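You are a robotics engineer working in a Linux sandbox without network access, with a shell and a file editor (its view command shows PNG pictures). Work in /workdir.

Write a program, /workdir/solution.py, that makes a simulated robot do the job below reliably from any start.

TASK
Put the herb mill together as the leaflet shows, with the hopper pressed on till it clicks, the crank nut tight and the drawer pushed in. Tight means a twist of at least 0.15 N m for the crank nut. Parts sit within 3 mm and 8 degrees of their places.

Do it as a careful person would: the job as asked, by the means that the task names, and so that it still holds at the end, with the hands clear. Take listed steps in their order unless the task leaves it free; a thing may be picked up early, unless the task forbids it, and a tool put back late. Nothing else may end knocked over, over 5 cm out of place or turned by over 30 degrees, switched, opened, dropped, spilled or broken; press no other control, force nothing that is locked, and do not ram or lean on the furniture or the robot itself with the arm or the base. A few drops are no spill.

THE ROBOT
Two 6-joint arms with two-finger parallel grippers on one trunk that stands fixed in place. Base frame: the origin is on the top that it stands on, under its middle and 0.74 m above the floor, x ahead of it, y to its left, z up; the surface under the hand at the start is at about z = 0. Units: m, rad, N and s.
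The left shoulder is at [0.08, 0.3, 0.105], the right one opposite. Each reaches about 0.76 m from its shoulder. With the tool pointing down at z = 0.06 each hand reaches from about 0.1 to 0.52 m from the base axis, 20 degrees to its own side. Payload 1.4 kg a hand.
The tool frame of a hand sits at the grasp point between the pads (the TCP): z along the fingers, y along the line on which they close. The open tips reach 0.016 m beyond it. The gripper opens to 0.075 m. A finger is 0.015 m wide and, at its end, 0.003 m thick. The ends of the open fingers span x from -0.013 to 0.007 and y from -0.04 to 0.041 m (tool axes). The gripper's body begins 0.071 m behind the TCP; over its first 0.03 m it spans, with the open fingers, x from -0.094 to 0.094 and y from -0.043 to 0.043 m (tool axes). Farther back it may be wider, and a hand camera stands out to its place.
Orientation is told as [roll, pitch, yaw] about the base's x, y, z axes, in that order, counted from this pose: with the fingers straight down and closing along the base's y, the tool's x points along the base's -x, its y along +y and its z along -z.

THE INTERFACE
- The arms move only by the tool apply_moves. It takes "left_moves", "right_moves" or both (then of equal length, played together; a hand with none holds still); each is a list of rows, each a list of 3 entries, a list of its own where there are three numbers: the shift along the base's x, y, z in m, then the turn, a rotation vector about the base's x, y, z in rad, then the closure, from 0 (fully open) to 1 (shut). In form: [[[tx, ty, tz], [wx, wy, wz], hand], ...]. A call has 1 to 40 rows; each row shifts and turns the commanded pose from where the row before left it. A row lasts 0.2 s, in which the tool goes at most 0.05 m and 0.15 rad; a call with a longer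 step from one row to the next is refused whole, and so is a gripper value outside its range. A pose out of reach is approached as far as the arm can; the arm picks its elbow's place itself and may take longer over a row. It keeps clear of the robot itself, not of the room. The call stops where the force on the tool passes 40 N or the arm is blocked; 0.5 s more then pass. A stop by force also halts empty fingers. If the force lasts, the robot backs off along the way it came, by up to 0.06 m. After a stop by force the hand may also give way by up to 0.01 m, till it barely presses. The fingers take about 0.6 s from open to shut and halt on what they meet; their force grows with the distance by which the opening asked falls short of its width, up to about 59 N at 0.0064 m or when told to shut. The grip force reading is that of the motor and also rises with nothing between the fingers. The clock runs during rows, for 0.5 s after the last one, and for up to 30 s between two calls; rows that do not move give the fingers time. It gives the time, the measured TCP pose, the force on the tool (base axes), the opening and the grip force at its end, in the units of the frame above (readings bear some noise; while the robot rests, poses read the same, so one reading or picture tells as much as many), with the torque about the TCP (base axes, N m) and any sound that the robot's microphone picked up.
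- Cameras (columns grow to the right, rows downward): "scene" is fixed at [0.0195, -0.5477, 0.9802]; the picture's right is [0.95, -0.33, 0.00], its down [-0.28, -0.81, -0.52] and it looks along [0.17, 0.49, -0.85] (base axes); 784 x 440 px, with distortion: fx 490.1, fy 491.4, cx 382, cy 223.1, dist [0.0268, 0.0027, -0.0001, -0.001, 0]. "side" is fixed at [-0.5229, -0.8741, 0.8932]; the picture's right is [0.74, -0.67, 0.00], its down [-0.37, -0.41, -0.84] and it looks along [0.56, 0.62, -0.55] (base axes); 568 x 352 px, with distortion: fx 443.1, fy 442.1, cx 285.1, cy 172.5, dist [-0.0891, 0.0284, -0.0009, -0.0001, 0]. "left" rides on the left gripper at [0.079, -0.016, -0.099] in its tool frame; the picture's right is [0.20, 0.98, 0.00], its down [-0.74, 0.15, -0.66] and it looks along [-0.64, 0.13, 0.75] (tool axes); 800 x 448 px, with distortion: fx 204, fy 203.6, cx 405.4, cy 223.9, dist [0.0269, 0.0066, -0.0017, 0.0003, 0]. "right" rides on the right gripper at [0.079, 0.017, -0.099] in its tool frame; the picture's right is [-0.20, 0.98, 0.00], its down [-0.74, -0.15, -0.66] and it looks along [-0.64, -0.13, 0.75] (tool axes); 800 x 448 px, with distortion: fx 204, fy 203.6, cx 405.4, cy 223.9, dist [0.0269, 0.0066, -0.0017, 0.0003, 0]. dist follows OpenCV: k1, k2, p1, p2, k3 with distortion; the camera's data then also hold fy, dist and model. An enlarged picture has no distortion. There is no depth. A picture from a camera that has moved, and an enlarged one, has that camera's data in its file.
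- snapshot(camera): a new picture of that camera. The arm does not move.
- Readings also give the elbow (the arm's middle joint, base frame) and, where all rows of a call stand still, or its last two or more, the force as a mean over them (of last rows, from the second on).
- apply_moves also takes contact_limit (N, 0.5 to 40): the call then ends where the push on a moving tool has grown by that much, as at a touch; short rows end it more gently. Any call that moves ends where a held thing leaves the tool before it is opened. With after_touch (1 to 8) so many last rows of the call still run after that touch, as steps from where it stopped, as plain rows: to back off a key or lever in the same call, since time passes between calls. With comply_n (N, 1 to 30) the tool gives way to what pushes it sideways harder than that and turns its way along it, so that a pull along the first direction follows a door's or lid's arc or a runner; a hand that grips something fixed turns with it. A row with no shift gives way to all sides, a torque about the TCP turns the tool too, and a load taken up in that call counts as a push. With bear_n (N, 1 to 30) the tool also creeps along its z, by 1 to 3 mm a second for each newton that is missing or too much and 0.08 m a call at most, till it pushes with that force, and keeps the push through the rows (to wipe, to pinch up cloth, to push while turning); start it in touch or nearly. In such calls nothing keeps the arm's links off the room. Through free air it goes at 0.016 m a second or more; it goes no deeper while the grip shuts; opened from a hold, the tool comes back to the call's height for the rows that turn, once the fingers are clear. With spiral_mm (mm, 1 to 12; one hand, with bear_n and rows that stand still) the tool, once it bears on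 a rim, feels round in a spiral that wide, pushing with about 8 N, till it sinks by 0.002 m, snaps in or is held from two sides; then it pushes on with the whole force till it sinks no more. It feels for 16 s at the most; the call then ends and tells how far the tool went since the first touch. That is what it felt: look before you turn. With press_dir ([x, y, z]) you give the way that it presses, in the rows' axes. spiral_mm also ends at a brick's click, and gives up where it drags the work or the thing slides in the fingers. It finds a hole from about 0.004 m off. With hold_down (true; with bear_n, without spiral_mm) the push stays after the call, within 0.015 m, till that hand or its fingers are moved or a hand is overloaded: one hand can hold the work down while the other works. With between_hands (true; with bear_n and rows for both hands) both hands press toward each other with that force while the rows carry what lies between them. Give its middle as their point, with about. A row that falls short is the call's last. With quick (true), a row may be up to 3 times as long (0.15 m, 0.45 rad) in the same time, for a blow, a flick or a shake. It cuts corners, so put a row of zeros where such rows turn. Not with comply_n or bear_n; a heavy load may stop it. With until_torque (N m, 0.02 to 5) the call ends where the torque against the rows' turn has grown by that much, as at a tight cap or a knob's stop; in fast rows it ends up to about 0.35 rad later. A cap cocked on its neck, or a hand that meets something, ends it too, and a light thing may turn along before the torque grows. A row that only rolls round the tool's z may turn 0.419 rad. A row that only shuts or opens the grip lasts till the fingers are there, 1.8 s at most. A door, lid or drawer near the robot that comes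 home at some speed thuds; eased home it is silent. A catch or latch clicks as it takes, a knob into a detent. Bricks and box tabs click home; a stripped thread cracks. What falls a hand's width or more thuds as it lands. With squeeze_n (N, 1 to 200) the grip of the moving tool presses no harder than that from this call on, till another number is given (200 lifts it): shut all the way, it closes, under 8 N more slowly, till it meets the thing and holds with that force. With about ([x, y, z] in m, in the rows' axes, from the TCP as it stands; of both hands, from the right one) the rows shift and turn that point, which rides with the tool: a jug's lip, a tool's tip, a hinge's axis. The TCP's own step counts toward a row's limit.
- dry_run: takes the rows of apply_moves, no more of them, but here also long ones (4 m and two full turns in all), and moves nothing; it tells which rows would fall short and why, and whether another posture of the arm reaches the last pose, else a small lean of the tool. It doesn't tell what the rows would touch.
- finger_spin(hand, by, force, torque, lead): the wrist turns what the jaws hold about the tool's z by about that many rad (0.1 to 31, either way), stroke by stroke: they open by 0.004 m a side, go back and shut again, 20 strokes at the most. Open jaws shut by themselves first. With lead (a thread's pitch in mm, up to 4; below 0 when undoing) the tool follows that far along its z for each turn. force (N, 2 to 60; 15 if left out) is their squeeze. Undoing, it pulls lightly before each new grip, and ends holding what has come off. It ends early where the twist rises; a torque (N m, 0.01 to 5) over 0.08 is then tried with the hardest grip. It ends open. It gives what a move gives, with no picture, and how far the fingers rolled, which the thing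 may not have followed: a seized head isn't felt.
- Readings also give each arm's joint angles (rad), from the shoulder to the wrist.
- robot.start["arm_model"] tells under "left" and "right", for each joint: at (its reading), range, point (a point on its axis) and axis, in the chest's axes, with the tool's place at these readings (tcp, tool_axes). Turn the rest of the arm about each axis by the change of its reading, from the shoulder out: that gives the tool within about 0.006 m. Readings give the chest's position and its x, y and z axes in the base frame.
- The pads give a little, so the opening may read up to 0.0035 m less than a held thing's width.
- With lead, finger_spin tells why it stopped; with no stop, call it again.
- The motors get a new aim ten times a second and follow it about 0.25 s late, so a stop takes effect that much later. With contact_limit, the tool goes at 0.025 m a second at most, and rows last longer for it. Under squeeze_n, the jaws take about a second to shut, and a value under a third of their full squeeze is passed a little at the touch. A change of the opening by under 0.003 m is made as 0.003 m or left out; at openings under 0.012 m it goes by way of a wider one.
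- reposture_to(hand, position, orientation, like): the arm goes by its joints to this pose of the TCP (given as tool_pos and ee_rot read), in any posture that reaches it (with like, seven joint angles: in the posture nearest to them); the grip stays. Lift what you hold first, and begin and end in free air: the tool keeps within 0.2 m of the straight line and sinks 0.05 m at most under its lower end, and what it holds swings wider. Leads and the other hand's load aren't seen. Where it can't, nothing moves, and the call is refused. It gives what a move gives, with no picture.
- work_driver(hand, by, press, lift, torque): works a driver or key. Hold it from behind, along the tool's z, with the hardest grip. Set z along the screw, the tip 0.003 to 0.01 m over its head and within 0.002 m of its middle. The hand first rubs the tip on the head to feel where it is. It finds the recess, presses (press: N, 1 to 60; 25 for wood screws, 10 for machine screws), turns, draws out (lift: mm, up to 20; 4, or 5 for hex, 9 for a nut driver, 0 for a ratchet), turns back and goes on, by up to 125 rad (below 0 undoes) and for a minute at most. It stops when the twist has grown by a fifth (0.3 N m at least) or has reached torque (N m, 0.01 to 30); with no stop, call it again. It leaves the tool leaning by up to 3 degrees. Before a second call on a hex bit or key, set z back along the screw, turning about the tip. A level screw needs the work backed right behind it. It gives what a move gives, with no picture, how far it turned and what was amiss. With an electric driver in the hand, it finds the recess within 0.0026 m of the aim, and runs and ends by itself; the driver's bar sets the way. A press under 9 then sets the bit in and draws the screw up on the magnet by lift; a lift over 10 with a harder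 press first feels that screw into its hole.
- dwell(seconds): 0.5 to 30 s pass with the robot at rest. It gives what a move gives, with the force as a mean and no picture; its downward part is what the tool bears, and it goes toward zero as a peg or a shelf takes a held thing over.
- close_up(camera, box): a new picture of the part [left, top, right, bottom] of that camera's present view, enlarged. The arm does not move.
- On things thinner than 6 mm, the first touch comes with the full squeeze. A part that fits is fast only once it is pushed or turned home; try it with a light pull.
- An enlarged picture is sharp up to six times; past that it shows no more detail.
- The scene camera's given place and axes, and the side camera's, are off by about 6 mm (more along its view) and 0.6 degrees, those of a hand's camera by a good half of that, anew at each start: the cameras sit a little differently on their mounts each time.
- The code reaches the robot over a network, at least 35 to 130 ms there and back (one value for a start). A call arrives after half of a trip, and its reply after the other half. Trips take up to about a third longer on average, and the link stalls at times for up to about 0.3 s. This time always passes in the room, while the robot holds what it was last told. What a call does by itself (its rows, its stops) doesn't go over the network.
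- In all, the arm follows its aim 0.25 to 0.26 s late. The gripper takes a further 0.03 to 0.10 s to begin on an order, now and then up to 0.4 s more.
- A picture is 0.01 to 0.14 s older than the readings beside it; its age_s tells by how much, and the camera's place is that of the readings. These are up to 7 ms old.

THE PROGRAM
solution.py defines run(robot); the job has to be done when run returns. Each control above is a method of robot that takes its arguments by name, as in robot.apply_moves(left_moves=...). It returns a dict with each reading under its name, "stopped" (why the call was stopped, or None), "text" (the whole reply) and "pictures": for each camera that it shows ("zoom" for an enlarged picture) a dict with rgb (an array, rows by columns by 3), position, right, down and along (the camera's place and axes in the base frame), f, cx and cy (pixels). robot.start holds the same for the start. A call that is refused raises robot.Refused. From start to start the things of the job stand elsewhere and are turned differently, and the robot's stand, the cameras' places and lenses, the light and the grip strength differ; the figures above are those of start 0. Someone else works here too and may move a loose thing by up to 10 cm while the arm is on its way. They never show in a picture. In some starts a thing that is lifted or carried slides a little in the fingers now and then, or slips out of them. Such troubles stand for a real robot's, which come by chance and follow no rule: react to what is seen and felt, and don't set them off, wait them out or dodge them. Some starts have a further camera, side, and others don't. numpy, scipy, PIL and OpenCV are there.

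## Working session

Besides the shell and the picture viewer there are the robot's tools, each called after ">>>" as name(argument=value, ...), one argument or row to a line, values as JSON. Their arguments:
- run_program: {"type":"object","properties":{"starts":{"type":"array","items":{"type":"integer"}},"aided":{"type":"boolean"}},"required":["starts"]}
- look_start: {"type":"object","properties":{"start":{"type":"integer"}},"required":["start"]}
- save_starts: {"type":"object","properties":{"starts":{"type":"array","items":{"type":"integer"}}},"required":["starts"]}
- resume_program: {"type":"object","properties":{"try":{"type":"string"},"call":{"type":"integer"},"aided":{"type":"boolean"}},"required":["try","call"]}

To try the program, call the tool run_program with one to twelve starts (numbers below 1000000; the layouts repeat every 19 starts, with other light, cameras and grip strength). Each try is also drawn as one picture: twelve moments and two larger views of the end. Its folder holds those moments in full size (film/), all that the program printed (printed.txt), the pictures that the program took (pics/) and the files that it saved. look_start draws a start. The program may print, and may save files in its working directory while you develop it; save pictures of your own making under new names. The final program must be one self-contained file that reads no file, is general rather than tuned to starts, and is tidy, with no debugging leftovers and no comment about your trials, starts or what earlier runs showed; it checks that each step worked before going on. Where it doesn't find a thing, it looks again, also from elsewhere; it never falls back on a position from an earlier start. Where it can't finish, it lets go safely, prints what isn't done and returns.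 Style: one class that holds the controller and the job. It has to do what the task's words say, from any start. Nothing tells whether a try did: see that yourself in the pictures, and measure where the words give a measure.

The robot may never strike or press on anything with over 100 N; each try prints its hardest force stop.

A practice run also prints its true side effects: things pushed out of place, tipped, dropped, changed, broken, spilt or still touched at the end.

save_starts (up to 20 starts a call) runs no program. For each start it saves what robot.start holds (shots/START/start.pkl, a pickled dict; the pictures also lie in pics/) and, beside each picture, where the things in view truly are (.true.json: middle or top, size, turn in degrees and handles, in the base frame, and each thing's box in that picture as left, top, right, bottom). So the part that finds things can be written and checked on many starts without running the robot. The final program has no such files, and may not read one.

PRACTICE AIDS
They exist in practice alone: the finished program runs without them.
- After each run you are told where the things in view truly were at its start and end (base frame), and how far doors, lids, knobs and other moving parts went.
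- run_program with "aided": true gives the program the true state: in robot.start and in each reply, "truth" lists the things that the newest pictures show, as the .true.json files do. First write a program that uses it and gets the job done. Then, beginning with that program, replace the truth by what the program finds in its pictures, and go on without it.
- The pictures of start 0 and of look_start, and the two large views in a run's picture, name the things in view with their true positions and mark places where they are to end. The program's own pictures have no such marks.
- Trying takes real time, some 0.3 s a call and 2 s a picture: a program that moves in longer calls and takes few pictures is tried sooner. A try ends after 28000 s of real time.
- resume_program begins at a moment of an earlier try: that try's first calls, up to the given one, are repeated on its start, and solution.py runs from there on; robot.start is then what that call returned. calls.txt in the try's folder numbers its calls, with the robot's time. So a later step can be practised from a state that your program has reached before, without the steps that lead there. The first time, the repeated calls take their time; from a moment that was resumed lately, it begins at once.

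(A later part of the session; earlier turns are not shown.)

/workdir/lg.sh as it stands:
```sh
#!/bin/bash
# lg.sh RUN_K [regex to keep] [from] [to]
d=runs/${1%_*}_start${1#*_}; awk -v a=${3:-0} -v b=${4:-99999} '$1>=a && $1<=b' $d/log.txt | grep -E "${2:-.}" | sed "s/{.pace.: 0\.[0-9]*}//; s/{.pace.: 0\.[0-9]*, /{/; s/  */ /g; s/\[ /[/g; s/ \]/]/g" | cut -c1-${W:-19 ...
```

```bash
cd /workdir; cat src/j_nut.py src/k_job.py
```

```text
    # ------------------------------------------------------------ tightening the nut

    def upright(self, name):
        """The pose that a part on the spindle would have if it didn't lean."""
        base = self.pose("base")
        pose = base @ turn(Z, heading(inverse(base) @ self.pose(name)) * (name == "crank"))
        pose[:3, 3] = self.pose(name)[:3, 3]
        return pose

    def plan_tightening(self):
        """Which hand turns the nut and through which poses about it, and where and how the other holds the knob."""
        nut, crank, plans = self.upright("nut"), self.pose("base") @ PARTS["crank"].seat, []
        obstacles, gap = self.obstacles("nut", "crank"), PARTS["nut"].width + OPENING
        strokes = turn(Z, -np.arange(0, 4 * PI, STROKE_STEP))[:, None] @ NUT_GRIPS
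        for side in SIDES:
            tools, other = nut @ strokes, OTHER[side]
            clear = self.rate_paths(side, [tools, tools @ APPROACH], obstacles + [(crank, KNOB_TRACK)], gap, 0) > .2
            joints = self.joints_for(side, tools[clear])
            for angle in np.arange(0, 2 * PI, PI / 12) if clear.any() else ():
                holds, *beside = (crank @ turn(Z, angle + off) @ KNOB_GRIPS for off in (0, -CRANK_PLAY, CRANK_PLAY))
                ratings = self.rate_paths(other, [holds, *(beside @ APPROACH)], obstacles, KNOB_WIDTH + OPENING)
                for k in [k for k in np.argsort(-ratings)[:12:3] if ratings[k]]:
                    good, lengths = clear.copy(), np.zeros(clear.shape, int)
                    good[clear] = self.apart(side, joints, [self.joints_for(other, holds[k])]) > HANDS_APART
                    for i in range(1, len(good)):
                        lengths[i] = (lengths[i - 1] + 1) * good[i]
                    last, tilt = np.unravel_index(lengths.argmax(), lengths.shape)
                    plans.append((lengths.max() * ratings[k] ** .3, side,
                                  strokes[last + 1 - lengths.max():last + 1, tilt], angle, KNOB_GRIPS[k]))
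        best = max(plans, key=lambda plan: plan[0], default=(0,))
        if best[0] < 3:
            raise Setback("the hands can't reach the nut and the crank together")
        return best[1:]

    def turn_nut(self, side, stroke, pace=.75, squeeze=LIGHT_SQUEEZE, **options):
        """Takes the nut at the first pose, turns it through the others and goes back; returns if it was stopped.

        A light squeeze lets the nut shift in the fingers, which spares the hopper's clip.
        """
        if not any(self.look(side, name)[0] for name in ("nut", "crank")):
            raise Setback("the nut isn't where it was")
        self.settle(side, self.upright("nut") @ stroke[0], .0025)
        if abs(self.fingers(side, 0, squeeze) - PARTS["nut"].width) > .0025:
            raise Setback("the fingers missed the nut")
        self.put("nut", self.pose("nut"), spread(*[.001] * 3, *[.01] * 3), "base")
        path = self.joints_for(side, shift(-.002 * UP) @ self.upright("nut") @ stroke)
        stopped = self.drive(side, path[1:], pace, free=False, **options)["stopped"]
        self.fingers(side, PARTS["nut"].width + OPENING)
        path = self.joints_for(side, self.upright("nut") @ stroke)
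        self.drive(side, path[norm(path - self.things[side].joints, axis=1).argmin()::-1], pace=.97)
        return stopped

    def find_crank(self, side):
        """Finds which way the crank points on the spindle."""
        def trial(pose):
            self.put("crank", pose, spread(.001, .001, .001, .05, .05, .15), "base")
            return support(self.try_match(view, "crank"))

        poses = self.upright("crank") @ turn(Z, np.arange(0, 2 * PI, .35))
        if view := self.enlarged(side, moved(poses, [.085, 0, .015]), .015):
            trial(max(poses, key=trial))
        if not self.measure(view, "crank"):
            raise Setback("the crank doesn't show")

    def wind_crank(self, side, stroke, angle, within):
        """Turns the nut, and the crank along with it, till that stands at an angle to the base."""
        for _ in range(12):
            self.find_crank(side)
            left = (heading(inverse(self.pose("base")) @ self.pose("crank")) - angle + within) % (2 * PI) - within
            if left < within:
                return
            self.turn_nut(side, stroke[:max(1, int(left / STROKE_STEP + .3)) + 1])
        raise Setback("the crank doesn't come round")

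    def screw_down(self, side, stroke, hold):
        """Turns the nut, stroke by stroke, till it is tight, while the other hand holds the crank by its knob."""
        other = OTHER[side]
        self.arms_apart = HANDS_APART / 2
        self.reach_to(other, "crank", inverse(self.pose("crank")) @ self.upright("crank") @ hold, KNOB_WIDTH + OPENING)
        self.fingers(other, 0, 2 * LIGHT_SQUEEZE)
        for _ in range(round(10 * 2 * PI / STROKE_STEP / len(stroke))):
            if abs(self.things[other].gap - KNOB_WIDTH) > .004:
                raise Setback("the fingers missed the crank's knob")
            near = self.height("nut") < .002
            if not self.turn_nut(side, stroke, .6, FULL_SQUEEZE if near else LIGHT_SQUEEZE, until_torque=TIGHT_TWIST):
                self.things["nut"].pose[Z, 3] -= PITCH * len(stroke) * STROKE_STEP / 2 / PI
            elif near and self.turn_nut(side, stroke[:8], .4, FULL_SQUEEZE, until_torque=TIGHT_TWIST):
                self.tight = True
                break
        else:
            raise Setback("the nut doesn't get tight")
        self.fingers(other, KNOB_WIDTH + OPENING)
        self.line(other, self.pose(other) @ APPROACH)
        self.rest(other)
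        self.arms_apart = ARMS_APART

    def tighten_nut(self):
        """Winds the crank to where a hand can hold it, screws the nut down, and leaves the crank as the leaflet shows."""
        side, stroke, angle, hold = self.plan_tightening()
        self.rest(OTHER[side])
        grip = inverse(self.pose("nut")) @ self.upright("nut") @ stroke[0]
        self.reach_to(side, "nut", grip, PARTS["nut"].width + OPENING)
        if not self.tight:
            self.wind_crank(side, stroke, angle, CRANK_PLAY)
            self.screw_down(side, stroke, hold)
        self.wind_crank(side, stroke, 0, .1)
        self.line(side, self.pose(side) @ APPROACH)

    def set_upright(self):
        """Where the spindle leans in its bearings, so that the nut stands off the hopper's middle, rights it by the nut."""
        nut = PARTS["nut"]
        for limit in LEANS:
            self.loosen("nut", spread(.002, .002, .0005, .02, .02, .0001))
            if not self.survey("hopper", "nut"):
                raise Setback("the mill isn't where it was")
            off = (self.pose("nut")[:3, 3] - moved(self.pose("hopper"), RIM_HEIGHT * UP)) * [1, 1, 0]
            if norm(off) < limit:
                return
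            picks = {side: self.pick_ratings(side, "nut", self.upright("nut"), NUT_GRIPS) for side in SIDES}
            side = max(SIDES, key=lambda side: picks[side][0].max())
            ratings, tools = picks[side]
            if not ratings.any():
                raise Setback("no hand can reach the nut")
            self.reach_to(side, "nut", inverse(self.pose("nut")) @ tools[ratings.argmax()], nut.width + OPENING)
            self.fingers(side, 0, LIGHT_SQUEEZE)
            self.settle(side, shift(-off) @ self.pose(side))
            self.things["nut"].pose = inverse(self.pose("base")) @ shift(-off) @ self.pose("nut")
            self.let_go(side, "nut", "base")
        raise Setback("the spindle leans")

    # ------------------------------------------------------------ the job

    def drawer_rating(self, base):
        """How well the hands could put the drawer into the finished mill, were its base at that pose."""
        mill = [(base @ PARTS[name].seat, PARTS[name].shape) for name in ("base", "hopper", "lid", "crank")]
        obstacles, drawer = self.obstacles(*PARTS) + mill, PARTS["drawer"]
        hover = inverse(self.pose("bench")) @ base @ shift(drawer.way * (drawer.gates[0][0] + HOVER)) @ drawer.seat
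        if distance_to(SURROUNDINGS, moved(hover, drawer.hull)).min() < .012:
            return 0
        return min(max(self.seat_ratings(side, "drawer", drawer.grips, base, obstacles)[0].max() for side in SIDES),
                   max(self.rate_drawer_pushes(side, base, obstacles, drawer.release)[0] for side in SIDES))

    def swivel_base(self, angle):
        """Turns the base by its collar, by up to about the angle, taking some of its weight off the table."""
        for arc in (np.linspace(0, angle * share, 6) for share in (1, .6, .3)):
            tools = (self.pose("base") @ turn(Z, arc))[:, None] @ PARTS["base"].grips
            paths = [*tools, tools[0] @ APPROACH, tools[-1] @ APPROACH]
            ratings = np.array([self.rate_paths(side, paths, self.obstacles("base"), FULL_GAP) for side in SIDES])
            if ratings.max() > FAIR_RATING:
                break
        else:
            raise Setback("no hand can turn the base")
        which, k = np.unravel_index(ratings.argmax(), ratings.shape)
        side, grip = SIDES[which], PARTS["base"].grips[k]
        self.reach_to(side, "base", grip, FULL_GAP)
        self.fingers(side, 0)
        start, tool = self.pose("base"), self.pose(side)
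        hand, path = self.things[side], self.joints_for(side, start @ turn(Z, arc) @ grip)
        self.drive(side, path + effort(hand.joints, BASE_RELIEF * UP), pace=.3, free=False)
        self.aim_at(side, hand.reading + hand.droop)
        end = self.pose(side) @ inverse(tool) @ start
        self.fingers(side, FULL_GAP)
        self.suppose("base", shift(end[:3, 3] * [1, 1, 0]) @ turn(Z, heading(end)), .1)
        self.line(side, self.pose(side) @ APPROACH, free=False)
        points = moved(self.pose("base"), PARTS["base"].hull)
        if not (self.look(side, "base")[0] and self.face(side, points, ["base"]) and self.look(side, "base")[0]):
            self.forget("base")

    def set_up_base(self):
        """Where the drawer's opening faces away from the hands, turns the base as little as will do."""
        for _ in range(6):
            self.find_parts()
            angle = next((angle for angle in SHORT_ANGLES
                          if self.drawer_rating(self.pose("base") @ turn(Z, angle)) > GOOD_RATING), 0)
            if not angle:
                return
            self.swivel_base(np.clip(angle + .25 * np.sign(angle), -1.2, 1.2))
        raise Setback("the base doesn't turn")

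    def find_parts(self):
        """Looks for the parts that aren't known: round where each was last seen, then over the whole bench."""
        x, y = every(np.arange(-.22, .34, .06), np.arange(-.48, .49, .06))
        bench = moved(self.pose("bench"), np.c_[x, y, 0 * x][(x < .17) | (np.abs(y) > .2)])
        for wide in (False, True, True, True):
            missing = [name for name in PARTS if name not in self.known_things()]
            if not missing:
                return
            for side in SIDES:
                self.rise(side, CLEAR_HEIGHT)
                self.rest(side)
            if wide or any(name not in self.things for name in missing):
                self.search(bench, 8)
            else:
                self.search(bench[cdist(bench, [self.pose(name)[:3, 3] * [1, 1, 0] for name in missing]).min(1) < .15], 3)
        if missing := [name for name in PARTS if name not in self.known_things()]:
            raise Setback("there is no sign of the " + " or the ".join(missing))

    def fit(self, name):
        """Gets a part from where it lies to its seat."""
        for _ in range(5):
            if name in self.known_things() and self.in_mill(name) and self.height(name) < PARTS[name].slack:
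                self.fitted.append(name)
                return
            self.find_parts()
            if name == "crank":
                self.read_shank()
            for skew in SKEWS:
                if plan := self.plan(name, skew):
                    break
            else:
                self.forget(name)
                raise Setback(f"no hand can get the {name} to its seat")
            side, tool, layings = plan
            self.pick(side, name, tool, skew)
            if layings:
                self.lay_down(side, name, layings)
            else:
                self.insert(side, name)
        raise Setback(f"the {name} doesn't get to its seat")

    def free_hand(self, side):
        """Has a hand lay down what it holds, let go of anything else and draw back."""
        hand, name = self.things[side], self.held_by(side)
        if name and hand.gap > EMPTY_GAP:
            self.withdraw(side, name)
            spots = islice(self.free_spots(name), 6)
            self.lay_down(side, name, [laying for spot in spots for laying in self.layings(name, spot)])
        elif name and self.in_mill(name):
            fallen = shift(-self.height(name) * UP * PARTS[name].way) @ self.pose(name)
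            self.put(name, fallen, spread(.002, .002, .008, .05, .05, .1), "base")
        elif name:
            self.forget(name)
        if self.clearance(side, hand.joints[None], self.obstacles(), margin=.025)[0] < 1:
            self.fingers(side, hand.gap + OPENING / 2)
            with suppress(Setback):
                self.line(side, self.pose(side) @ APPROACH, free=False)
        self.rise(side, CLEAR_HEIGHT)

    def clear_hands(self):
        self.arms_apart = ARMS_APART
        for step in (self.free_hand, self.rest):
            for side in SIDES:
                with suppress(Setback, self.robot.Refused, ValueError):
                    step(side)

    def take_stock(self):
        """Checks on the base, and on any part that was left on its way into the mill."""
        for name in PARTS:
            if name in self.known_things() and (name == "base" or name not in self.fitted and self.in_mill(name)):
                self.loosen(name, spread(.002, .002, 0, 0, 0, .02))
                self.confirm(name)

    def build(self):
        """Does the steps in the leaflet's order. After a setback it frees the hands, looks and tries again."""
        steps = [("find the bench", self.get_bearings), ("set up the base", self.set_up_base)]
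        keep_pressed = ("keep the hopper pressed on", self.press_hopper)
        finish = {"hopper": [("press the hopper on", self.press_hopper)],
                  "nut": [("tighten the nut", self.tighten_nut), keep_pressed],
                  "drawer": [("push the drawer in", self.push_drawer), ("set the spindle upright", self.set_upright), keep_pressed]}
        for name in list(PARTS)[1:]:
            steps += [(f"fit the {name}", partial(self.fit, name)), *finish.get(name, [])]
        setbacks = 0
        while steps and setbacks < PATIENCE:
            title, step = steps[0]
            try:
                if setbacks:
                    self.take_stock()
                step()
                steps, setbacks = steps[1:], 0
            except (Setback, self.robot.Refused, ValueError) as trouble:
                print(f"Trying to {title}: {trouble}.")
                setbacks += 1
                self.clear_hands()
        self.clear_hands()
        print("Not done: " + ", ".join(title for title, _ in steps) + "." if steps else "The mill is put together.")


def run(robot):
    MillBuilder(robot).build()
```

```bash
cd /workdir; cat dev_tail.py; cat exp/full.py; cat ov.py; for k in 100 101 108; do echo == $k; W=200 ./lg.sh 048_$k 'STEP|SETB|END'; done
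```

```text
# ================================================================ DEV
import os, pickle, time, json, glob
np.set_printoptions(precision=1, suppress=True, linewidth=200)
START = int(os.getcwd().split('start')[-1].split('_')[0]) if 'start' in os.getcwd() else 0

class Proxy:
    def __init__(s, robot): s._r, s.n, s.t, s.start, s.Refused, s.truth = robot, 0, 0, robot.start, robot.Refused, {}
    def __getattr__(s, k):
        def f(**a):
            s.n += 1; r = getattr(s._r, k)(**a); s.t = r.get('t', s.t); s.last = r if 'left_ft_force' in r else getattr(s, 'last', None)
            for t in (r.get('truth') or []): s.truth[t['name']] = t
            extra = [l for l in r['text'].split('\n') if not l.startswith(('t:', 'left_', 'right_', 'chest', 'taken', 'stops so')) and 'joints allow' not in l and 'of its own' not in l and l.strip()]
            if extra and (k not in ('snapshot', 'close_up') or 'heard' in r['text']): LOG(s, 'REPLY', extra)
            return r
        return f

def LOG(robot, *a):
    with open('log.txt', 'a') as f: print('%4d %6.1f' % (robot.n, robot.t), *a, file=f)

class Dev(MillBuilder):
    def __init__(s, robot, resume=None):
        robot = Proxy(robot); s.moves = []; s.k = 0
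        os.makedirs('ov', exist_ok=True)
        if resume:
            s.__dict__.update(pickle.load(open(resume, 'rb'))); s.robot = robot; s.postures = looking_postures(np.random.default_rng(0))
            for h in SIDES: s.things[h].__dict__.setdefault('droop', np.zeros(6)); s.things[h].__dict__.setdefault('lag', LAG); s.things[h].adrift = True
            s.__dict__.setdefault('tight', False); s.__dict__.setdefault('clicked', 'bush' in s.fitted); robot.n = int(resume.split('_')[-1][:-4])
            for n, t in s.things.items():
                if n in PARTS and t.shape and n != "spindle": t.shape = PARTS[n].shape
        else: super().__init__(robot)
    def log(s, *a): LOG(s.robot, *a)
    def checkpoint(s, tag):
        for v in s.lenses.values(): v.layers = {}
        pickle.dump({k: v for k, v in s.__dict__.items() if k not in ('robot', 'postures', 'moves') and not callable(v)}, open(f'ck_{tag}_{s.robot.n}.pkl', 'wb'))
    def try_match(s, view, name):
        eye = view.eye; prior = s.pose(name); cov = s.against(name, eye + ' camera')[1]; fit = super().try_match(view, name)
        quiet = getattr(s, 'quiet', None)
        if quiet is not None: quiet.append((support(fit), '%s%+.0f' % (name, prior[2, 2]), merit(fit)))
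        if fit is None: s.log('  match', eye, name, None); return fit
        if quiet is None: s.log('  match', eye, name, 'score %.2f sur %.0f n %d' % (fit.score, fit.surprise, len(fit.marks.points)), 'd', twist_between(prior, fit.pose) * 1000, 'sd', np.sqrt(np.diag(cov)) * 1000, 'px/mm %.1f' % (fit.marks.scale / 1000))
        view.__dict__.setdefault('drawn', []).append((pixels(view, moved(fit.pose, fit.marks.points)), fit.score, name, support(fit)))
        im = view.rgb[..., ::-1].copy(); best = {}
        for d in view.drawn:
            if d[2] not in best or d[3] > best[d[2]][3]: best[d[2]] = d
        if quiet is not None: best = {0: max(best.values(), key=lambda d: d[3])}
        for uv, sc, _, _ in best.values():
            for u in uv: cv2.circle(im, tuple(int(round(a * 16)) for a in np.clip(u, -99, 9999)), 16, (255, 255, 0) if sc > .3 else (255, 0, 255), -1, cv2.LINE_AA, 4)
        view.__dict__.setdefault('n', s.robot.n)
        if quiet is None and getattr(s, 'keep', None) and name in s.keep: pickle.dump((Record(**{**vars(view), 'layers': {}, 'image': None}), fit.pose, s.cover(view.pose[:3, 3], moved(fit.pose, s.things[name].shape.points), [name])), open('fit_%s_%04d.pkl' % (name, view.n), 'wb'))
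        cv2.putText(im, '%d %s ' % (view.n, eye[0]) + ' '.join('%s %.2f' % (d[2], d[1]) for d in best.values()), (4, 28), 0, 1, (0, 255, 255), 2)
        cv2.imwrite('ov/%04d.jpg' % view.n, im)
        return fit
    def drive(s, side, path, *a, **k):
        h = s.things[side]; before = (h.reading.copy(), h.aim.copy(), h.sense.copy()); goal = s.tools_at(side, path[-1]); p0 = s.pose(side)
        try: return super().drive(side, path, *a, **k)
        finally:
            s.moves.append((side, *before, h.reading.copy(), h.aim.copy(), h.sense.copy(), path[-1] - h.joints, dict(k)))
            s.log('drive', side, 'by', (goal - p0)[:3, 3] * 1000, 'to', goal[:3, 3] * 1000, 'err', twist_between(goal, s.pose(side)) * 1000, 'dq', (h.joints - path[-1]) * 1000, 'F', np.array(s.robot.last[side + '_ft_force']), 'Mz', s.robot.last[side + '_moment'][2], k or '')
    def reset_aim(s, side):
        super().reset_aim(side); s.log('RESET', side, s.things[side].adrift)
    def aim_at(s, side, *aims):
        h = s.things[side]; p0 = s.pose(side); d = aims[0] - h.aim; r = super().aim_at(side, *aims)
        s.log('AIM', side, d * 1000, 'tilt %.0f' % np.degrees(np.arccos(-p0[2, 2])), 'moved', twist_between(p0, s.pose(side)) * 1000, 'F', np.array(r[side + '_ft_force'])); return r
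    def watch(s, side, name, seat, height, guide):
        r = super().watch(side, name, seat, height, guide)
        s.log('WATCH', name, 'h %.1f -> %.1f aside %.1f' % (height * 1000, r[1] * 1000, r[0] * 1000), rel(s, name, s.over_seat(name, seat, height, guide), guide), 'gap %.1f' % (s.things[side].gap * 1000), spin(s) if 'spindle' in s.fitted else ''); return r
    def plan(s, name, skew):
        t0 = time.process_time(); r = super().plan(name, skew)
        s.log('PLAN', name, 'skew', skew, 'err', s.err(name), r and (r[0], 'tilt %.0f' % np.degrees(np.arccos(-r[1][2, 2])), r[2] and (r[2][0][0][:3, 3] * 1000, 'z%.1f' % r[2][0][0][2, 2])), '%.0fs' % (time.process_time() - t0)); return r
    def step(s, what, *a):
        s.log('STEP', what, *a); s.checkpoint(what + ''.join(a))
        try: r = getattr(super(), what)(*a)
        except Exception as e:
            import traceback; s.log('SETBACK', what, *a, repr(e), [f.name for f in traceback.extract_tb(e.__traceback__)][1:]); raise
        s.log('END', what, *a, *(('h %.1f' % (s.height(a[0]) * 1000), s.err(a[0]), s.robot.truth.get(NAME[a[0]], {}).get('centre')) if a else ())); return r
    def fit(s, name): return s.step('fit', name)
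    def press_hopper(s): return s.step('press_hopper')
    def tighten_nut(s): return s.step('tighten_nut')
    def set_upright(s): return s.step('set_upright')
    def survey(s, *names):
        r = super().survey(*names)
        if len(names) > 1: s.log('LEAN', r, (s.pose('nut')[:3, 3] - moved(s.pose('hopper'), RIM_HEIGHT * UP)) * 1000, 'base', (s.pose('nut') - s.pose('base'))[:2, 3] * 1000, 'sd', np.sqrt(np.diag(s.against('nut', 'hopper')[1]))[:3] * 1000)
        return r
    def push_drawer(s): return s.step('push_drawer')
    def set_up_base(s): return s.step('set_up_base')
    def face(s, side, *a, **k):
        r = super().face(side, *a, **k)
        if not r: s.log('NOFACE', side)
        return r
    def fingers(s, side, gap, *a):
        r = super().fingers(side, gap, *a); s.log('fingers', side, '%.1f -> %.1f' % (gap * 1000, r * 1000), 'N', s.robot.last[side + '_finger_force']); return r
    def turn_to_key(s, name, ratings):
        s.log('KEY', name, ratings.round() if name == 'base' else 'best %.0f at %d of %d, median %.0f' % (ratings.max(), ratings.argmax(), len(ratings), np.median(ratings))); return super().turn_to_key(name, ratings)
    def free_hand(s, side): s.log('FREE', side, s.held_by(side), 'gap %.1f' % (s.things[side].gap * 1000)); return super().free_hand(side)
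    def find_held(s, side, name):
        r = super().find_held(side, name); s.log('HELD', name, r, 'gap %.1f' % (s.things[side].gap * 1000), s.err(name)); return r
    def turn_nut(s, side, stroke, *a, **k):
        r = super().turn_nut(side, stroke, *a, **k); s.log('NUT', len(stroke), k, r, 'h %.1f' % (s.height('nut') * 1000), s.robot.truth.get(NAME['nut'], {}).get('centre')); return r
    def finish(s): pickle.dump(s.moves, open('moves.pkl', 'wb')); s.log('END cpu', time.process_time(), 'rss', __import__('resource').getrusage(0).ru_maxrss // 1024)
    def err(s, name):
        t = s.robot.truth.get(NAME[name])
        if not t or name not in s.known_things(): return '?'
        P = s.pose(name); e = (moved(P, PARTS[name].middle) - t['centre']) * 1000
        return '%s tilt %.0f/%s yaw %.0f/%s' % (e, np.degrees(np.arccos(np.clip(P[2, 2], -1, 1))), t.get('tilt'), np.degrees(heading(P)), t.get('yaw'))
    def identify(s, place, names):
        s.quiet = []; r = super().identify(place, names); q, s.quiet = s.quiet, None
        s.log('IDENT', names, place * 1000, '->', r, s.err(r) if r else '', ' '.join('%s:%.0f/%.2f' % (n, u, m) for u, n, m in sorted([max(e for e in q[:-1] if e[1] == k) for k in {e[1] for e in q[:-1]}], reverse=True)[:3] + q[-1:]))
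        return r
NAME={'base':'mill base','ring':'ring burr','spindle':'burr spindle','hopper':'mill hopper','bush':'bearing bush','lid':'hopper lid','crank':'mill crank','nut':'crank nut','drawer':'mill drawer'}
def rel(b, name, target, other='base'):
    R = b.pose('base')[:3, :3]; t = twist_between(target, b.pose(name)); sd = np.sqrt(np.diag(b.against(name, other)[1]))
    return 'off %s sd %s' % (t * 1000, sd * 1000)
def spin(b): return 'tip %s yaw %.0f'%(moved(inverse(b.pose('base'))@b.pose('spindle'),(0,0,.113))*1000,np.degrees(heading(b.pose('spindle'))))
def search_all(b):
    b.get_bearings()
    x,y=every(np.arange(-.22,.34,.06),np.arange(-.48,.49,.06)); keep=(x<.17)|(np.abs(y)>.2)
    b.search(moved(b.pose('bench'),np.c_[x,y,0*x][keep]),8)
    for s in SIDES: b.rest(s)
    b.checkpoint('found')
def resume(robot, tag):
    t = robot.start['t']
    if t < 1: return Dev(robot)
    return Dev(robot, sorted(glob.glob(f'/workdir/runs/*_start{START}/ck_{tag}_*.pkl'))[-1])
def run(robot):
    b = Dev(robot)
    try: b.build()
    finally: b.finish()
import sys,cv2,numpy as np,glob,os
# usage: ov.py RUN_startK cols width first [last | more...]   overlays by call number
if os.path.exists('v/a.png'): os.remove('v/a.png')
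d='runs/'+sys.argv[1].replace('_','_start'); cols=int(sys.argv[2]); w=int(sys.argv[3]); fs=sorted(glob.glob(d+'/ov/*.jpg')); sel=[]
for a in sys.argv[4:]:
    lo,hi=(a.split('-')*2)[:2]; sel+=[f for f in fs if int(lo)<=int(os.path.basename(f)[:4])<=int(hi)]
ims=[cv2.resize(cv2.imread(f),(w,int(w*.56)),interpolation=cv2.INTER_AREA) for f in sel]
while len(ims)%cols: ims.append(ims[0]*0)
cv2.imwrite('v/a.png',np.vstack([np.hstack(ims[i:i+cols]) for i in range(0,len(ims),cols)]))
== 100
 13 13.6 STEP set_up_base
 68 153.2 END set_up_base
 68 153.2 STEP fit ring
 111 193.0 END fit ring h -0.5 ? None
 111 193.0 STEP fit spindle
 159 241.4 END fit spindle h -1.5 ? None
 159 241.4 STEP fit hopper
 212 296.9 END fit hopper h 0.2 ? None
 212 296.9 STEP press_hopper
 224 319.9 END press_hopper
 224 319.9 STEP fit bush
 331 448.6 SETBACK fit bush Setback("the bush isn't well in the hand") ['fit', 'insert', 'steer', 'watch', 'watch', 'check_hold']
 350 494.7 STEP fit bush
 360 507.8 SETBACK fit bush Setback('the right arm was stopped in row 7 (right hand): the held thing left the tool; the commanded pose is now the measured one') ['fit', 'pick', 'line', 'drive', 'drive
 369 526.7 STEP fit bush
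 479 663.9 END fit bush h -0.7 ? None
 479 663.9 STEP fit lid
 529 705.5 END fit lid h 2.6 ? None
 529 705.5 STEP fit crank
 600 780.4 SETBACK fit crank Setback("the crank won't go in") ['fit', 'insert', 'pass_gate']
 618 822.1 STEP fit crank
 680 884.5 END fit crank h 0.1 ? None
 680 884.5 STEP fit nut
 696 912.2 SETBACK fit nut Setback('the left arm was stopped in row 6 (left hand): the held thing left the tool; the commanded pose is now the measured one') ['fit', 'insert', 'bring', 'travel', 'driv
 706 931.1 STEP fit nut
 720 965.7 SETBACK fit nut Setback('no hand can get the nut to its seat') ['fit']
 728 1014.1 STEP fit nut
 742 1044.1 SETBACK fit nut Setback('no hand can get the nut to its seat') ['fit']
 750 1092.8 STEP fit nut
 764 1125.7 SETBACK fit nut Setback('no hand can get the nut to its seat') ['fit']
 772 1174.2 STEP fit nut
 786 1207.3 SETBACK fit nut Setback('no hand can get the nut to its seat') ['fit']
 794 1255.8 STEP fit nut
 808 1288.2 SETBACK fit nut Setback('no hand can get the nut to its seat') ['fit']
 812 1328.3 END cpu 490.716583303 rss 350
== 101
 13 12.9 STEP set_up_base
 68 146.2 END set_up_base
 68 146.2 STEP fit ring
 109 183.4 END fit ring h -0.3 ? None
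 109 183.4 STEP fit spindle
 157 223.6 END fit spindle h -0.4 ? None
 157 223.6 STEP fit hopper
 160 228.5 SETBACK fit hopper Setback("the hopper isn't where it was") ['fit', 'pick', 'reach_to']
 172 248.7 STEP fit hopper
 199 299.8 SETBACK fit hopper Setback('the left arm was stopped in row 10 (left hand): the held thing left the tool; the commanded pose is now the measured one') ['fit', 'insert', 'bring', 'travel', '
 205 309.4 STEP fit hopper
 310 540.1 SETBACK fit hopper Setback('there is no sign of the hopper') ['fit', 'find_parts']
 318 554.6 STEP fit hopper
 424 787.1 SETBACK fit hopper Setback('there is no sign of the hopper') ['fit', 'find_parts']
 429 796.6 STEP fit hopper
 534 1040.8 SETBACK fit hopper Setback('there is no sign of the hopper') ['fit', 'find_parts']
 540 1052.7 STEP fit hopper
 646 1265.8 SETBACK fit hopper Setback('there is no sign of the hopper') ['fit', 'find_parts']
 648 1271.5 END cpu 232.830304775 rss 432
== 108
 13 13.2 STEP set_up_base
 68 166.3 END set_up_base
 68 166.3 STEP fit ring
 109 207.2 END fit ring h -0.1 ? None
 109 207.2 STEP fit spindle
 151 244.5 END fit spindle h -1.5 ? None
 151 244.5 STEP fit hopper
 211 310.3 SETBACK fit hopper Setback("the hopper won't go in") ['fit', 'insert', 'pass_gate']
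 219 332.9 STEP fit hopper
 236 370.8 SETBACK fit hopper Setback("the hopper isn't where it was") ['fit', 'pick', 'reach_to']
 241 379.1 STEP fit hopper
 254 403.8 SETBACK fit hopper Setback('no hand can get the hopper to its seat') ['fit']
 261 417.7 STEP fit hopper
 274 444.6 SETBACK fit hopper Setback('no hand can get the hopper to its seat') ['fit']
 281 457.6 STEP fit hopper
 294 483.6 SETBACK fit hopper Setback('no hand can get the hopper to its seat') ['fit']
 301 497.2 STEP fit hopper
 314 522.8 SETBACK fit hopper Setback('no hand can get the hopper to its seat') ['fit']
 317 530.6 END cpu 78.553093633 rss 372
```

```bash
cd /workdir; W=230 ./lg.sh 048_100 'PLAN|SETB|REPLY|HELD|FREE|IDENT|WATCH|fingers' 224 480
```

```text
 224 319.9 PLAN bush skew 0 err ? ('right', 'tilt 29', (array([263.9, -171.5, 19.5]), 'z0.0')) 16s
 225 336.7 fingers right 41.0 -> 40.5 N 0.1
 236 352.7 fingers right 0.0 -> 21.6 N 52.0
 238 354.9 HELD bush True gap 21.6 ?
 240 364.3 HELD bush True gap 21.6 ?
 243 368.4 fingers right 32.0 -> 31.7 N 0.1
 248 376.4 PLAN bush skew 0 err ? ('right', 'tilt 20', None) 0s
 249 378.0 fingers right 41.0 -> 40.7 N 0.1
 258 389.1 fingers right 0.0 -> 23.5 N 52.7
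 260 391.1 HELD bush True gap 23.5 ?
 262 398.8 HELD bush True gap 23.5 ?
 266 401.9 WATCH bush h 77.0 -> 84.0 aside 4.3 off [-3.3 -2. 7. -1.3 18.5 -7.5] sd [0.3 0.4 0.2 10.7 9.7 52.] gap 23.5 tip [1.2 -0.6 161.2] yaw -26
 269 404.2 WATCH bush h 68.0 -> 64.9 aside 5.3 off [-4.8 -1.7 -3.1 11.1 -3.2 -0.1] sd [0.4 2.2 1. 19.9 12.7 57.4] gap 23.5 tip [2.6 -5.4 158.9] yaw -27
 272 406.1 WATCH bush h 70.0 -> 69.9 aside 6.9 off [4.3 5.2 -0.1 6. 3.8 3.4] sd [0.3 0.4 0.2 13.5 10.2 57.2] gap 23.5 tip [-0.2 -0.2 159.8] yaw -26
 275 407.9 WATCH bush h 70.0 -> 68.1 aside 1.5 off [-1.1 -0.7 -1.9 -7.5 3.4 -1.3] sd [0.2 0.3 0.2 10.9 8.6 57.1] gap 23.5 tip [-0.3 -0.3 159.8] yaw -26
 278 409.8 WATCH bush h 59.0 -> 56.4 aside 3.9 off [-2.9 -1.9 -2.6 -1.4 16.8 6.6] sd [0.3 0.3 0.2 12. 9.6 57.2] gap 23.5 tip [0.5 0.5 160.] yaw -26
 281 411.5 WATCH bush h 54.0 -> 49.7 aside 3.0 off [-1.2 -2.3 -4.3 -15.2 10.9 -0.2] sd [0.3 0.3 0.2 11.8 9.8 57.2] gap 23.5 tip [1.3 0.1 160.2] yaw -26
 284 413.6 WATCH bush h 56.0 -> 60.9 aside 3.0 off [2.3 1.5 4.9 8.2 -6.1 -3.] sd [0.3 0.4 0.2 11.1 9.2 57.4] gap 23.5 tip [1.5 -0.4 160.3] yaw -26
 287 415.1 WATCH bush h 62.9 -> 67.0 aside 3.3 off [1.3 2.6 4.1 16.1 -13.1 -0.3] sd [0.3 0.3 0.2 10.7 9.1 57.5] gap 23.5 tip [1.1 -0.7 160.3] yaw -26
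 290 417.0 WATCH bush h 69.0 -> 69.8 aside 3.7 off [0.3 3.5 0.8 5.5 -3.6 3.6] sd [0.2 0.3 0.2 9.2 7.8 57.4] gap 23.5 tip [1. -0.8 160.3] yaw -26
 293 418.9 WATCH bush h 45.0 -> 42.7 aside 2.4 off [-1.6 -1. -2.3 -21.6 17.2 4.1] sd [0.2 0.3 0.2 10.3 8.6 57.3] gap 23.5 tip [1.1 -0.4 160.4] yaw -26
 296 420.9 WATCH bush h 42.7 -> 41.0 aside 1.3 off [-0.3 -1. -1.7 -10.5 3.2 -4.5] sd [0.2 0.3 0.2 10.3 8.5 57.3] gap 23.5 tip [0.7 -0.9 160.6] yaw -26
 299 422.8 WATCH bush h 44.7 -> 49.4 aside 2.3 off [0.6 2. 4.7 9.2 4.1 5.4] sd [0.3 0.3 0.2 10.5 9.1 57.2] gap 23.5 tip [3. -0.9 160.6] yaw -26
 302 424.5 WATCH bush h 51.4 -> 56.5 aside 3.8 off [1.9 2.7 5.1 17.3 -16.1 -4.1] sd [0.3 0.4 0.2 10.5 9.2 57.4] gap 23.5 tip [2.7 -0.8 160.7] yaw -26
 305 426.4 WATCH bush h 58.5 -> 59.3 aside 2.9 off [0.1 2.6 0.8 12.5 -0.3 3.1] sd [0.3 0.3 0.2 10.5 9.1 57.6] gap 23.5 tip [2.6 -0.7 160.7] yaw -26
 308 429.0 WATCH bush h 33.7 -> 38.9 aside 4.6 off [0.7 -4.3 5.2 2. -15. -1.9] sd [0.3 1.4 0.8 20.7 10.3 62.7] gap 23.5 tip [8.7 -5.9 161.7] yaw -26
 311 435.8 WATCH bush h 32.7 -> 30.7 aside 0.7 off [-0.1 0.4 -2. -14.5 6.2 3.] sd [0.2 0.3 0.2 11.8 8.8 61.8] gap 23.5 tip [8.9 -5.8 161.9] yaw -27
 314 438.5 WATCH bush h 10.7 -> 10.6 aside 3.8 off [-0.1 -3.7 -0.1 0.9 -3.5 2.8] sd [0.9 1.2 1. 12.5 12.3 59.1] gap 23.5 tip [8.8 -6.2 161.9] yaw -27
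 317 440.3 WATCH bush h 10.7 -> 9.7 aside 2.4 off [0.6 2.1 -1. -8.4 4.4 -4.1] sd [0.7 0.7 0.2 10.3 9.9 59.1] gap 23.5 tip [8.4 -6.5 162.3] yaw -27
 320 442.3 WATCH bush h 10.7 -> 7.6 aside 2.0 off [-1.8 -0.4 -3.1 1.3 6.7 -0.3] sd [0.8 0.8 0.2 10.6 10.2 59.4] gap 23.5 tip [8.3 -6.5 162.3] yaw -27
 323 444.2 WATCH bush h 12.7 -> 16.2 aside 3.5 off [2.2 2.3 3.5 12.5 0.3 -7.7] sd [0.8 0.8 0.2 9.8 9.5 59.6] gap 23.5 tip [8.2 -6.4 162.3] yaw -27
 326 446.9 WATCH bush h 1.7 -> 2.9 aside 3.1 off [-0.5 2.9 1.2 5.2 1.8 -4.6] sd [0.9 0.9 0.2 10.6 10.2 59.7] gap 23.5 tip [8.2 -6.4 162.3] yaw -27
 331 448.6 HELD bush False gap 23.5 ?
 331 448.6 SETBACK fit bush Setback("the bush isn't well in the hand") ['fit', 'insert', 'steer', 'watch', 'watch', 'check_hold']
 331 448.6 FREE left None gap 12.8
 332 450.8 FREE right bush gap 23.5
 335 460.6 HELD bush True gap 23.5 ?
 338 465.4 fingers right 32.0 -> 32.5 N 0.1
 350 494.7 PLAN bush skew 0 err ? ('right', 'tilt 33', None) 0s
 351 496.5 fingers right 41.0 -> 41.6 N 0.1
 359 505.6 fingers right 0.0 -> 23.5 N 51.7
 360 507.8 REPLY ['stopped in row 7 (right hand): the held thing left the tool; the commanded pose is now the measured one']
 360 507.8 SETBACK fit bush Setback('the right arm was stopped in row 7 (right hand): the held thing left the tool; the commanded pose is now the measured one') ['fit', 'pick', 'line', 'drive', 'drive']
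 360 507.8 FREE left None gap 12.8
 360 507.8 FREE right bush gap 0.0
 361 509.0 fingers right 9.0 -> 10.1 N 0.1
 384 559.0 IDENT ['bush'] [128.5 -1.1 -0.] -> bush ? bush+0:88/0.51 bush+1:5/0.22 bush-1:-7/0.18 bush+0:52/0.38
 384 559.0 PLAN bush skew 0 err ? ('left', 'tilt 32', (array([131.7, 94.9, -0.]), 'z1.0')) 5s
 386 570.5 fingers left 41.0 -> 40.9 N 0.1
 395 581.1 fingers left 0.0 -> 23.3 N 51.9
 397 583.1 HELD bush True gap 23.3 ?
 399 589.3 HELD bush True gap 23.3 ?
 402 593.5 fingers left 32.0 -> 32.3 N 0.0
 407 602.8 PLAN bush skew 0 err ? ('right', 'tilt 31', None) 0s
 409 607.8 fingers right 41.0 -> 40.9 N 0.1
 419 620.1 fingers right 0.0 -> 23.7 N 52.1
 421 622.1 HELD bush True gap 23.7 ?
 423 627.0 HELD bush True gap 23.7 ?
 427 629.9 WATCH bush h 77.0 -> 85.3 aside 5.6 off [-2.4 3.9 8.3 -8.4 51.1 -9.] sd [0.4 0.4 0.3 12.2 11.6 63.3] gap 23.7 tip [2.2 1.2 162.5] yaw -27
 430 632.2 WATCH bush h 68.0 -> 67.3 aside 1.5 off [0.9 -1. -0.7 4.7 3.9 -6.8] sd [0.3 0.3 0.2 9.9 9.5 63.4] gap 23.7 tip [2.6 1.4 162.6] yaw -27
 433 633.8 WATCH bush h 59.0 -> 60.5 aside 1.6 off [1.5 0.3 1.5 -2.5 -2. -0.3] sd [0.3 0.3 0.2 10.7 10.5 63.5] gap 23.7 tip [2.9 1.8 162.6] yaw -27
 436 635.4 WATCH bush h 54.0 -> 54.1 aside 1.5 off [0.1 1.3 0.1 -2.4 2.9 8.5] sd [0.3 0.3 0.2 11. 10.8 63.5] gap 23.7 tip [3.2 1.8 162.7] yaw -27
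 439 637.0 WATCH bush h 54.0 -> 54.6 aside 1.0 off [0.5 0.7 0.6 0.1 -4.5 3.3] sd [0.3 0.3 0.2 10.9 10.9 63.6] gap 23.7 tip [3.6 2. 162.7] yaw -27
 442 638.6 WATCH bush h 45.0 -> 45.4 aside 0.9 off [-0.2 0.7 0.4 -1.9 -4.9 3.2] sd [0.3 0.2 0.2 10.2 10.1 63.6] gap 23.7 tip [3.4 2. 162.8] yaw -26
 445 640.2 WATCH bush h 42.7 -> 44.4 aside 1.8 off [-0.6 1.5 1.7 2.3 -4.8 4.] sd [0.3 0.2 0.2 9.9 9.9 63.9] gap 23.7 tip [3.4 1.9 162.8] yaw -26
 448 642.0 WATCH bush h 46.4 -> 45.9 aside 1.9 off [-0. 1.7 -0.5 8.3 -4.3 3.8] sd [0.3 0.2 0.2 10. 10. 64.] gap 23.7 tip [4.1 2.1 162.9] yaw -26
 451 643.6 WATCH bush h 46.4 -> 46.0 aside 1.3 off [0.7 1. -0.4 -1.7 2.7 1.1] sd [0.3 0.2 0.2 10. 9.9 64.2] gap 23.7 tip [3.7 2.4 162.9] yaw -26
 454 645.5 WATCH bush h 46.4 -> 47.2 aside 1.2 off [0.9 0.7 0.8 4.3 -2.3 0.7] sd [0.2 0.2 0.2 9.9 9.9 64.4] gap 23.7 tip [3.6 2.6 162.9] yaw -26
 457 647.3 WATCH bush h 33.7 -> 32.8 aside 0.4 off [0. -0.3 -0.9 -2.7 -2.8 -3.6] sd [0.3 0.2 0.3 10.8 10.4 64.6] gap 23.7 tip [2.3 1.5 162.9] yaw -26
 460 649.9 WATCH bush h 10.7 -> 11.7 aside 4.2 off [2.7 1.8 1. 36.4 -29.9 -3.2] sd [0.2 0.2 0.2 8.3 8.5 61.2] gap 23.7 tip [2.3 0.4 162.9] yaw -26
 463 651.9 WATCH bush h 10.7 -> 9.9 aside 2.0 off [1.3 1. -0.8 14.5 -12.4 -1.7] sd [0.6 0.6 0.4 9.7 9.3 60.7] gap 23.7 tip [2.2 0.4 162.9] yaw -26
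 466 653.6 WATCH bush h 10.7 -> 10.5 aside 1.7 off [0.3 1.5 -0.2 5.9 -4.8 1.6] sd [0.6 0.6 0.5 9.9 9.5 60.6] gap 23.7 tip [2.2 0.5 162.8] yaw -26
 469 655.4 WATCH bush h 10.7 -> 10.5 aside 1.9 off [0.5 1.6 -0.2 8.3 -6.7 2.3] sd [0.6 0.6 0.5 9.9 9.5 60.7] gap 23.7 tip [2.1 0.4 162.8] yaw -26
 472 657.4 WATCH bush h 1.7 -> 4.1 aside 1.9 off [1.1 1.5 2.4 2.6 -0.3 1.5] sd [0.3 0.3 0.2 9.1 9.2 60.7] gap 23.7 tip [2.1 0.5 162.8] yaw -26
 475 659.3 WATCH bush h -3.0 -> 0.8 aside 2.1 off [1.2 1.4 3.8 11.6 -7.5 2.2] sd [0.3 0.2 0.2 8.9 9. 61.] gap 23.7 tip [2.1 0.5 162.7] yaw -26
 476 661.6 fingers right 32.0 -> 31.7 N 0.1
 479 663.9 PLAN lid skew 0 err ? ('right', 'tilt 30', None) 0s
 480 665.9 fingers right 43.0 -> 42.8 N 0.0
```

```bash
cd /workdir; W=230 ./lg.sh 048_100 'PLAN|SETB|REPLY|HELD|FREE|IDENT|WATCH|fingers|KEY' 529 745
```

```text
 535 712.5 KEY spindle best 146 at 51 of 53, median 84
 535 712.5 PLAN crank skew 0 err ? ('right', 'tilt 29', None) 0s
 536 714.9 fingers right 40.0 -> 39.9 N 0.2
 544 726.4 fingers right 0.0 -> 21.2 N 51.9
 546 728.5 HELD crank True gap 21.2 ?
 548 734.6 HELD crank True gap 21.2 ?
 552 737.1 WATCH crank h 37.5 -> 44.7 aside 3.8 off [3.4 -0.9 7.2 10.2 5.9 -2.5] sd [1.5 0.8 0.8 11.9 13.9 27.3] gap 21.2 tip [-1.3 1.2 163.] yaw 16
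 555 739.5 WATCH crank h 28.5 -> 27.4 aside 4.2 off [-3.9 0.4 -1.1 -13.1 9.6 -4.3] sd [1.1 0.6 0.7 10.6 11.6 21.2] gap 21.2 tip [-1.2 1.2 163.] yaw 17
 558 741.1 WATCH crank h 28.5 -> 28.6 aside 2.2 off [1.8 0.9 0.1 -2.3 -6.6 -1.6] sd [1. 0.5 0.6 9.9 10.5 17.5] gap 21.2 tip [-1.2 1.2 163.] yaw 17
 561 742.9 WATCH crank h 28.5 -> 27.4 aside 2.6 off [-2.2 -1.1 -1.1 -2.9 4. 3.] sd [0.9 0.5 0.6 9.4 10. 15.4] gap 21.2 tip [-1.1 1.2 163.] yaw 17
 564 744.7 WATCH crank h 28.5 -> 26.5 aside 1.2 off [-0.9 0.1 -2. -0.5 3.7 10.4] sd [0.9 0.5 0.6 9. 9.5 14.1] gap 21.2 tip [-1.1 1.2 163.] yaw 16
 567 746.4 WATCH crank h 19.5 -> 26.0 aside 1.8 off [0.3 1.3 6.5 17.2 -10.5 8.7] sd [1. 0.5 0.7 9.5 10.3 22.9] gap 21.2 tip [-0.7 1.2 163.] yaw 16
 570 753.0 WATCH crank h 18.5 -> 26.1 aside 3.3 off [-0.2 2.6 7.6 21.7 -7.8 30.3] sd [1. 0.5 0.7 9.6 10.7 25.2] gap 21.2 tip [0.2 1. 163.] yaw 14
 573 754.8 WATCH crank h 31.1 -> 27.4 aside 2.8 off [-2.3 0.8 -3.7 -12.6 6. -2.9] sd [1.1 0.6 0.7 9.6 11.1 25.7] gap 21.2 tip [-0.5 1.3 163.1] yaw 14
 576 756.4 WATCH crank h 33.1 -> 31.3 aside 0.8 off [-0.6 -0.3 -1.7 -4.6 0.9 -0.7] sd [1.1 0.5 0.7 9. 10.3 19.8] gap 21.2 tip [-0.5 1.4 163.1] yaw 14
 579 758.3 WATCH crank h 19.5 -> 25.8 aside 3.9 off [-3.4 -0.4 6.3 19.4 2.1 9.9] sd [1.1 0.6 0.7 9.5 11. 24.8] gap 21.2 tip [0.6 1.2 163.1] yaw 14
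 582 764.9 WATCH crank h 18.5 -> 26.0 aside 5.5 off [-0.2 5. 7.4 26.2 -11.5 8.7] sd [1.2 0.6 0.8 9.5 11.2 24.3] gap 21.2 tip [0.5 1.2 163.1] yaw 14
 585 766.6 WATCH crank h 31.0 -> 26.2 aside 1.7 off [-0.6 -1. -4.8 -15.7 11.7 -24.8] sd [1.2 0.6 0.8 9.6 11.4 25.2] gap 21.2 tip [-0. 1.6 163.1] yaw 15
 588 768.4 WATCH crank h 33.0 -> 29.8 aside 1.5 off [-1.3 -0.3 -3.1 -5.2 6.3 -1.8] sd [1.2 0.6 0.8 9.6 11.5 25.6] gap 21.2 tip [-0.3 1.8 163.2] yaw 15
 591 770.0 WATCH crank h 35.0 -> 32.3 aside 1.4 off [-1. -0.3 -2.7 -4. 6.3 14.] sd [1.2 0.6 0.7 8.8 10.5 20.1] gap 21.2 tip [-0.3 1.9 163.2] yaw 14
 594 771.8 WATCH crank h 37.0 -> 36.0 aside 2.2 off [0.9 -1.7 -1. -9.5 4.7 -6.6] sd [1.2 0.6 0.7 8.3 9.9 16.6] gap 21.2 tip [-0.3 2. 163.2] yaw 14
 597 773.8 WATCH crank h 19.5 -> 25.7 aside 4.0 off [-3.5 -0.8 6.2 14.8 -4. -12.4] sd [1.2 0.6 0.8 9.1 10.8 25.6] gap 21.2 tip [0.5 1.8 163.2] yaw 15
 600 780.4 WATCH crank h 18.5 -> 26.4 aside 6.5 off [-0.3 5.8 7.8 38. 2.5 3.5] sd [1.2 0.6 0.8 9.2 11. 24.8] gap 21.2 tip [0.6 2.2 163.2] yaw 15
 600 780.4 SETBACK fit crank Setback("the crank won't go in") ['fit', 'insert', 'pass_gate']
 600 780.4 FREE left None gap 32.3
 600 780.4 FREE right crank gap 21.2
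 603 787.2 HELD crank True gap 21.2 ?
 606 791.2 fingers right 31.0 -> 31.1 N 0.1
 624 829.4 KEY spindle best 178 at 26 of 53, median 35
 624 829.4 PLAN crank skew 0 err ? ('right', 'tilt 22', None) 0s
 625 831.4 fingers right 40.0 -> 40.1 N 0.1
 633 839.9 fingers right 0.0 -> 21.0 N 51.7
 635 842.0 HELD crank True gap 21.0 ?
 639 855.1 HELD crank True gap 21.0 ?
 643 861.3 WATCH crank h 37.5 -> 48.2 aside 3.3 off [-0.5 2.9 10.7 -7.6 -3.2 -17.7] sd [0.5 1.2 0.6 8. 7.7 20.8] gap 21.0 tip [-0.4 1.5 162.6] yaw 15
 646 863.3 WATCH crank h 28.5 -> 27.6 aside 1.4 off [-1.1 -0.7 -0.9 -4.2 5.5 2.5] sd [0.4 1.2 0.6 7.7 7.4 16.5] gap 21.0 tip [-0.4 1.5 162.6] yaw 15
 649 865.1 WATCH crank h 28.5 -> 27.0 aside 1.4 off [-0.1 -1.3 -1.4 -5.9 1.2 -1.3] sd [0.4 1.1 0.6 7.4 7.1 14.1] gap 21.0 tip [-0.4 1.5 162.5] yaw 15
 652 866.9 WATCH crank h 28.5 -> 30.9 aside 1.9 off [1.4 0.9 2.4 8.4 -7. -4.7] sd [0.4 1. 0.5 7.2 6.9 12.2] gap 21.0 tip [-0.4 1.4 162.5] yaw 15
 655 868.9 WATCH crank h 32.9 -> 32.5 aside 2.4 off [1.1 1.9 -0.4 6.1 0.5 0.6] sd [0.4 1. 0.5 7. 6.7 11.] gap 21.0 tip [-0.4 1.4 162.5] yaw 15
 658 870.8 WATCH crank h 19.5 -> 17.9 aside 1.2 off [0.8 -0.6 -1.6 -6.9 3. -6.1] sd [0.4 1.1 0.6 8.3 7.9 21.6] gap 21.0 tip [-0.4 1.4 162.5] yaw 16
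 661 872.4 WATCH crank h 14.5 -> 13.9 aside 0.9 off [0.8 0.2 -0.6 0.9 1.3 -6.1] sd [0.3 0.3 0.3 8.9 8.4 25.4] gap 21.0 tip [-0.4 1.5 162.5] yaw 16
 664 874.1 WATCH crank h 14.5 -> 13.9 aside 2.2 off [-1.2 1.6 -0.6 4.1 7.8 -2.2] sd [0.3 0.6 0.4 9.4 8.7 26.6] gap 21.0 tip [-0.4 1.6 162.5] yaw 16
 667 875.6 WATCH crank h 14.5 -> 13.2 aside 1.2 off [-0.9 0.5 -1.3 0. 7.9 0.6] sd [0.4 0.7 0.4 9.8 9. 26.9] gap 21.0 tip [-0.4 1.4 162.6] yaw 16
 670 877.2 WATCH crank h 14.5 -> 13.6 aside 0.3 off [0.1 -0.1 -0.9 0.5 -0.9 -5.1] sd [0.4 0.8 0.5 10.1 9.3 26.5] gap 21.0 tip [-0.5 1.4 162.6] yaw 17
 673 878.9 WATCH crank h 5.5 -> 4.3 aside 0.5 off [-0.4 0.2 -1.2 0.6 4.9 -0.3] sd [0.3 0.3 0.3 10. 9.6 39.7] gap 21.0 tip [-0.7 1.3 162.6] yaw 17
 676 880.5 WATCH crank h -3.0 -> -0.1 aside 1.0 off [-0.4 0.5 2.9 11.4 -2.7 14.] sd [0.5 0.3 0.4 10.1 10.1 39.3] gap 21.0 tip [-0.8 0.6 162.7] yaw 16
 677 882.3 fingers right 31.0 -> 31.1 N 0.1
 680 884.5 PLAN nut skew 0 err ? ('left', 'tilt 29', None) 0s
 682 890.2 fingers left 43.9 -> 44.3 N 0.1
 693 907.3 fingers left 0.0 -> 25.4 N 52.6
 695 909.4 HELD nut True gap 25.4 ?
 696 912.2 REPLY ['stopped in row 6 (left hand): the held thing left the tool; the commanded pose is now the measured one']
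 696 912.2 SETBACK fit nut Setback('the left arm was stopped in row 6 (left hand): the held thing left the tool; the commanded pose is now the measured one') ['fit', 'insert', 'bring', 'travel', 'drive', 'drive']
 696 912.2 FREE left nut gap 0.0
 697 913.4 fingers left 9.0 -> 10.1 N 0.1
 700 917.6 FREE right None gap 31.1
 720 965.7 IDENT ['nut'] [256.6 -106.9 -0.1] -> nut ? nut-1:98/0.47 nut+1:70/0.50 nut+0:55/0.41 nut-1:86/0.44
 720 965.7 PLAN nut skew 0 err ? None 14s
 720 965.7 PLAN nut skew 0.3 err ? None 14s
 720 965.7 PLAN nut skew -0.3 err ? None 14s
 720 965.7 PLAN nut skew 0.55 err ? None 14s
 720 965.7 PLAN nut skew -0.55 err ? None 14s
 720 965.7 SETBACK fit nut Setback('no hand can get the nut to its seat') ['fit']
 720 965.7 FREE left None gap 10.1
 720 965.7 FREE right None gap 31.1
 721 997.1 fingers right 40.1 -> 40.1 N 0.0
 742 1044.1 IDENT ['nut'] [256.7 -102.9 -0.1] -> nut ? nut-1:97/0.47 nut+1:65/0.48 nut+0:52/0.40 nut-1:84/0.44
 742 1044.1 PLAN nut skew 0 err ? None 14s
 742 1044.1 PLAN nut skew 0.3 err ? None 14s
 742 1044.1 PLAN nut skew -0.3 err ? None 14s
 742 1044.1 PLAN nut skew 0.55 err ? None 14s
 742 1044.1 PLAN nut skew -0.55 err ? None 14s
 742 1044.1 SETBACK fit nut Setback('no hand can get the nut to its seat') ['fit']
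 742 1044.1 FREE left None gap 10.1
 742 1044.1 FREE right None gap 40.1
 743 1075.5 fingers right 49.1 -> 49.1 N 0.0
```

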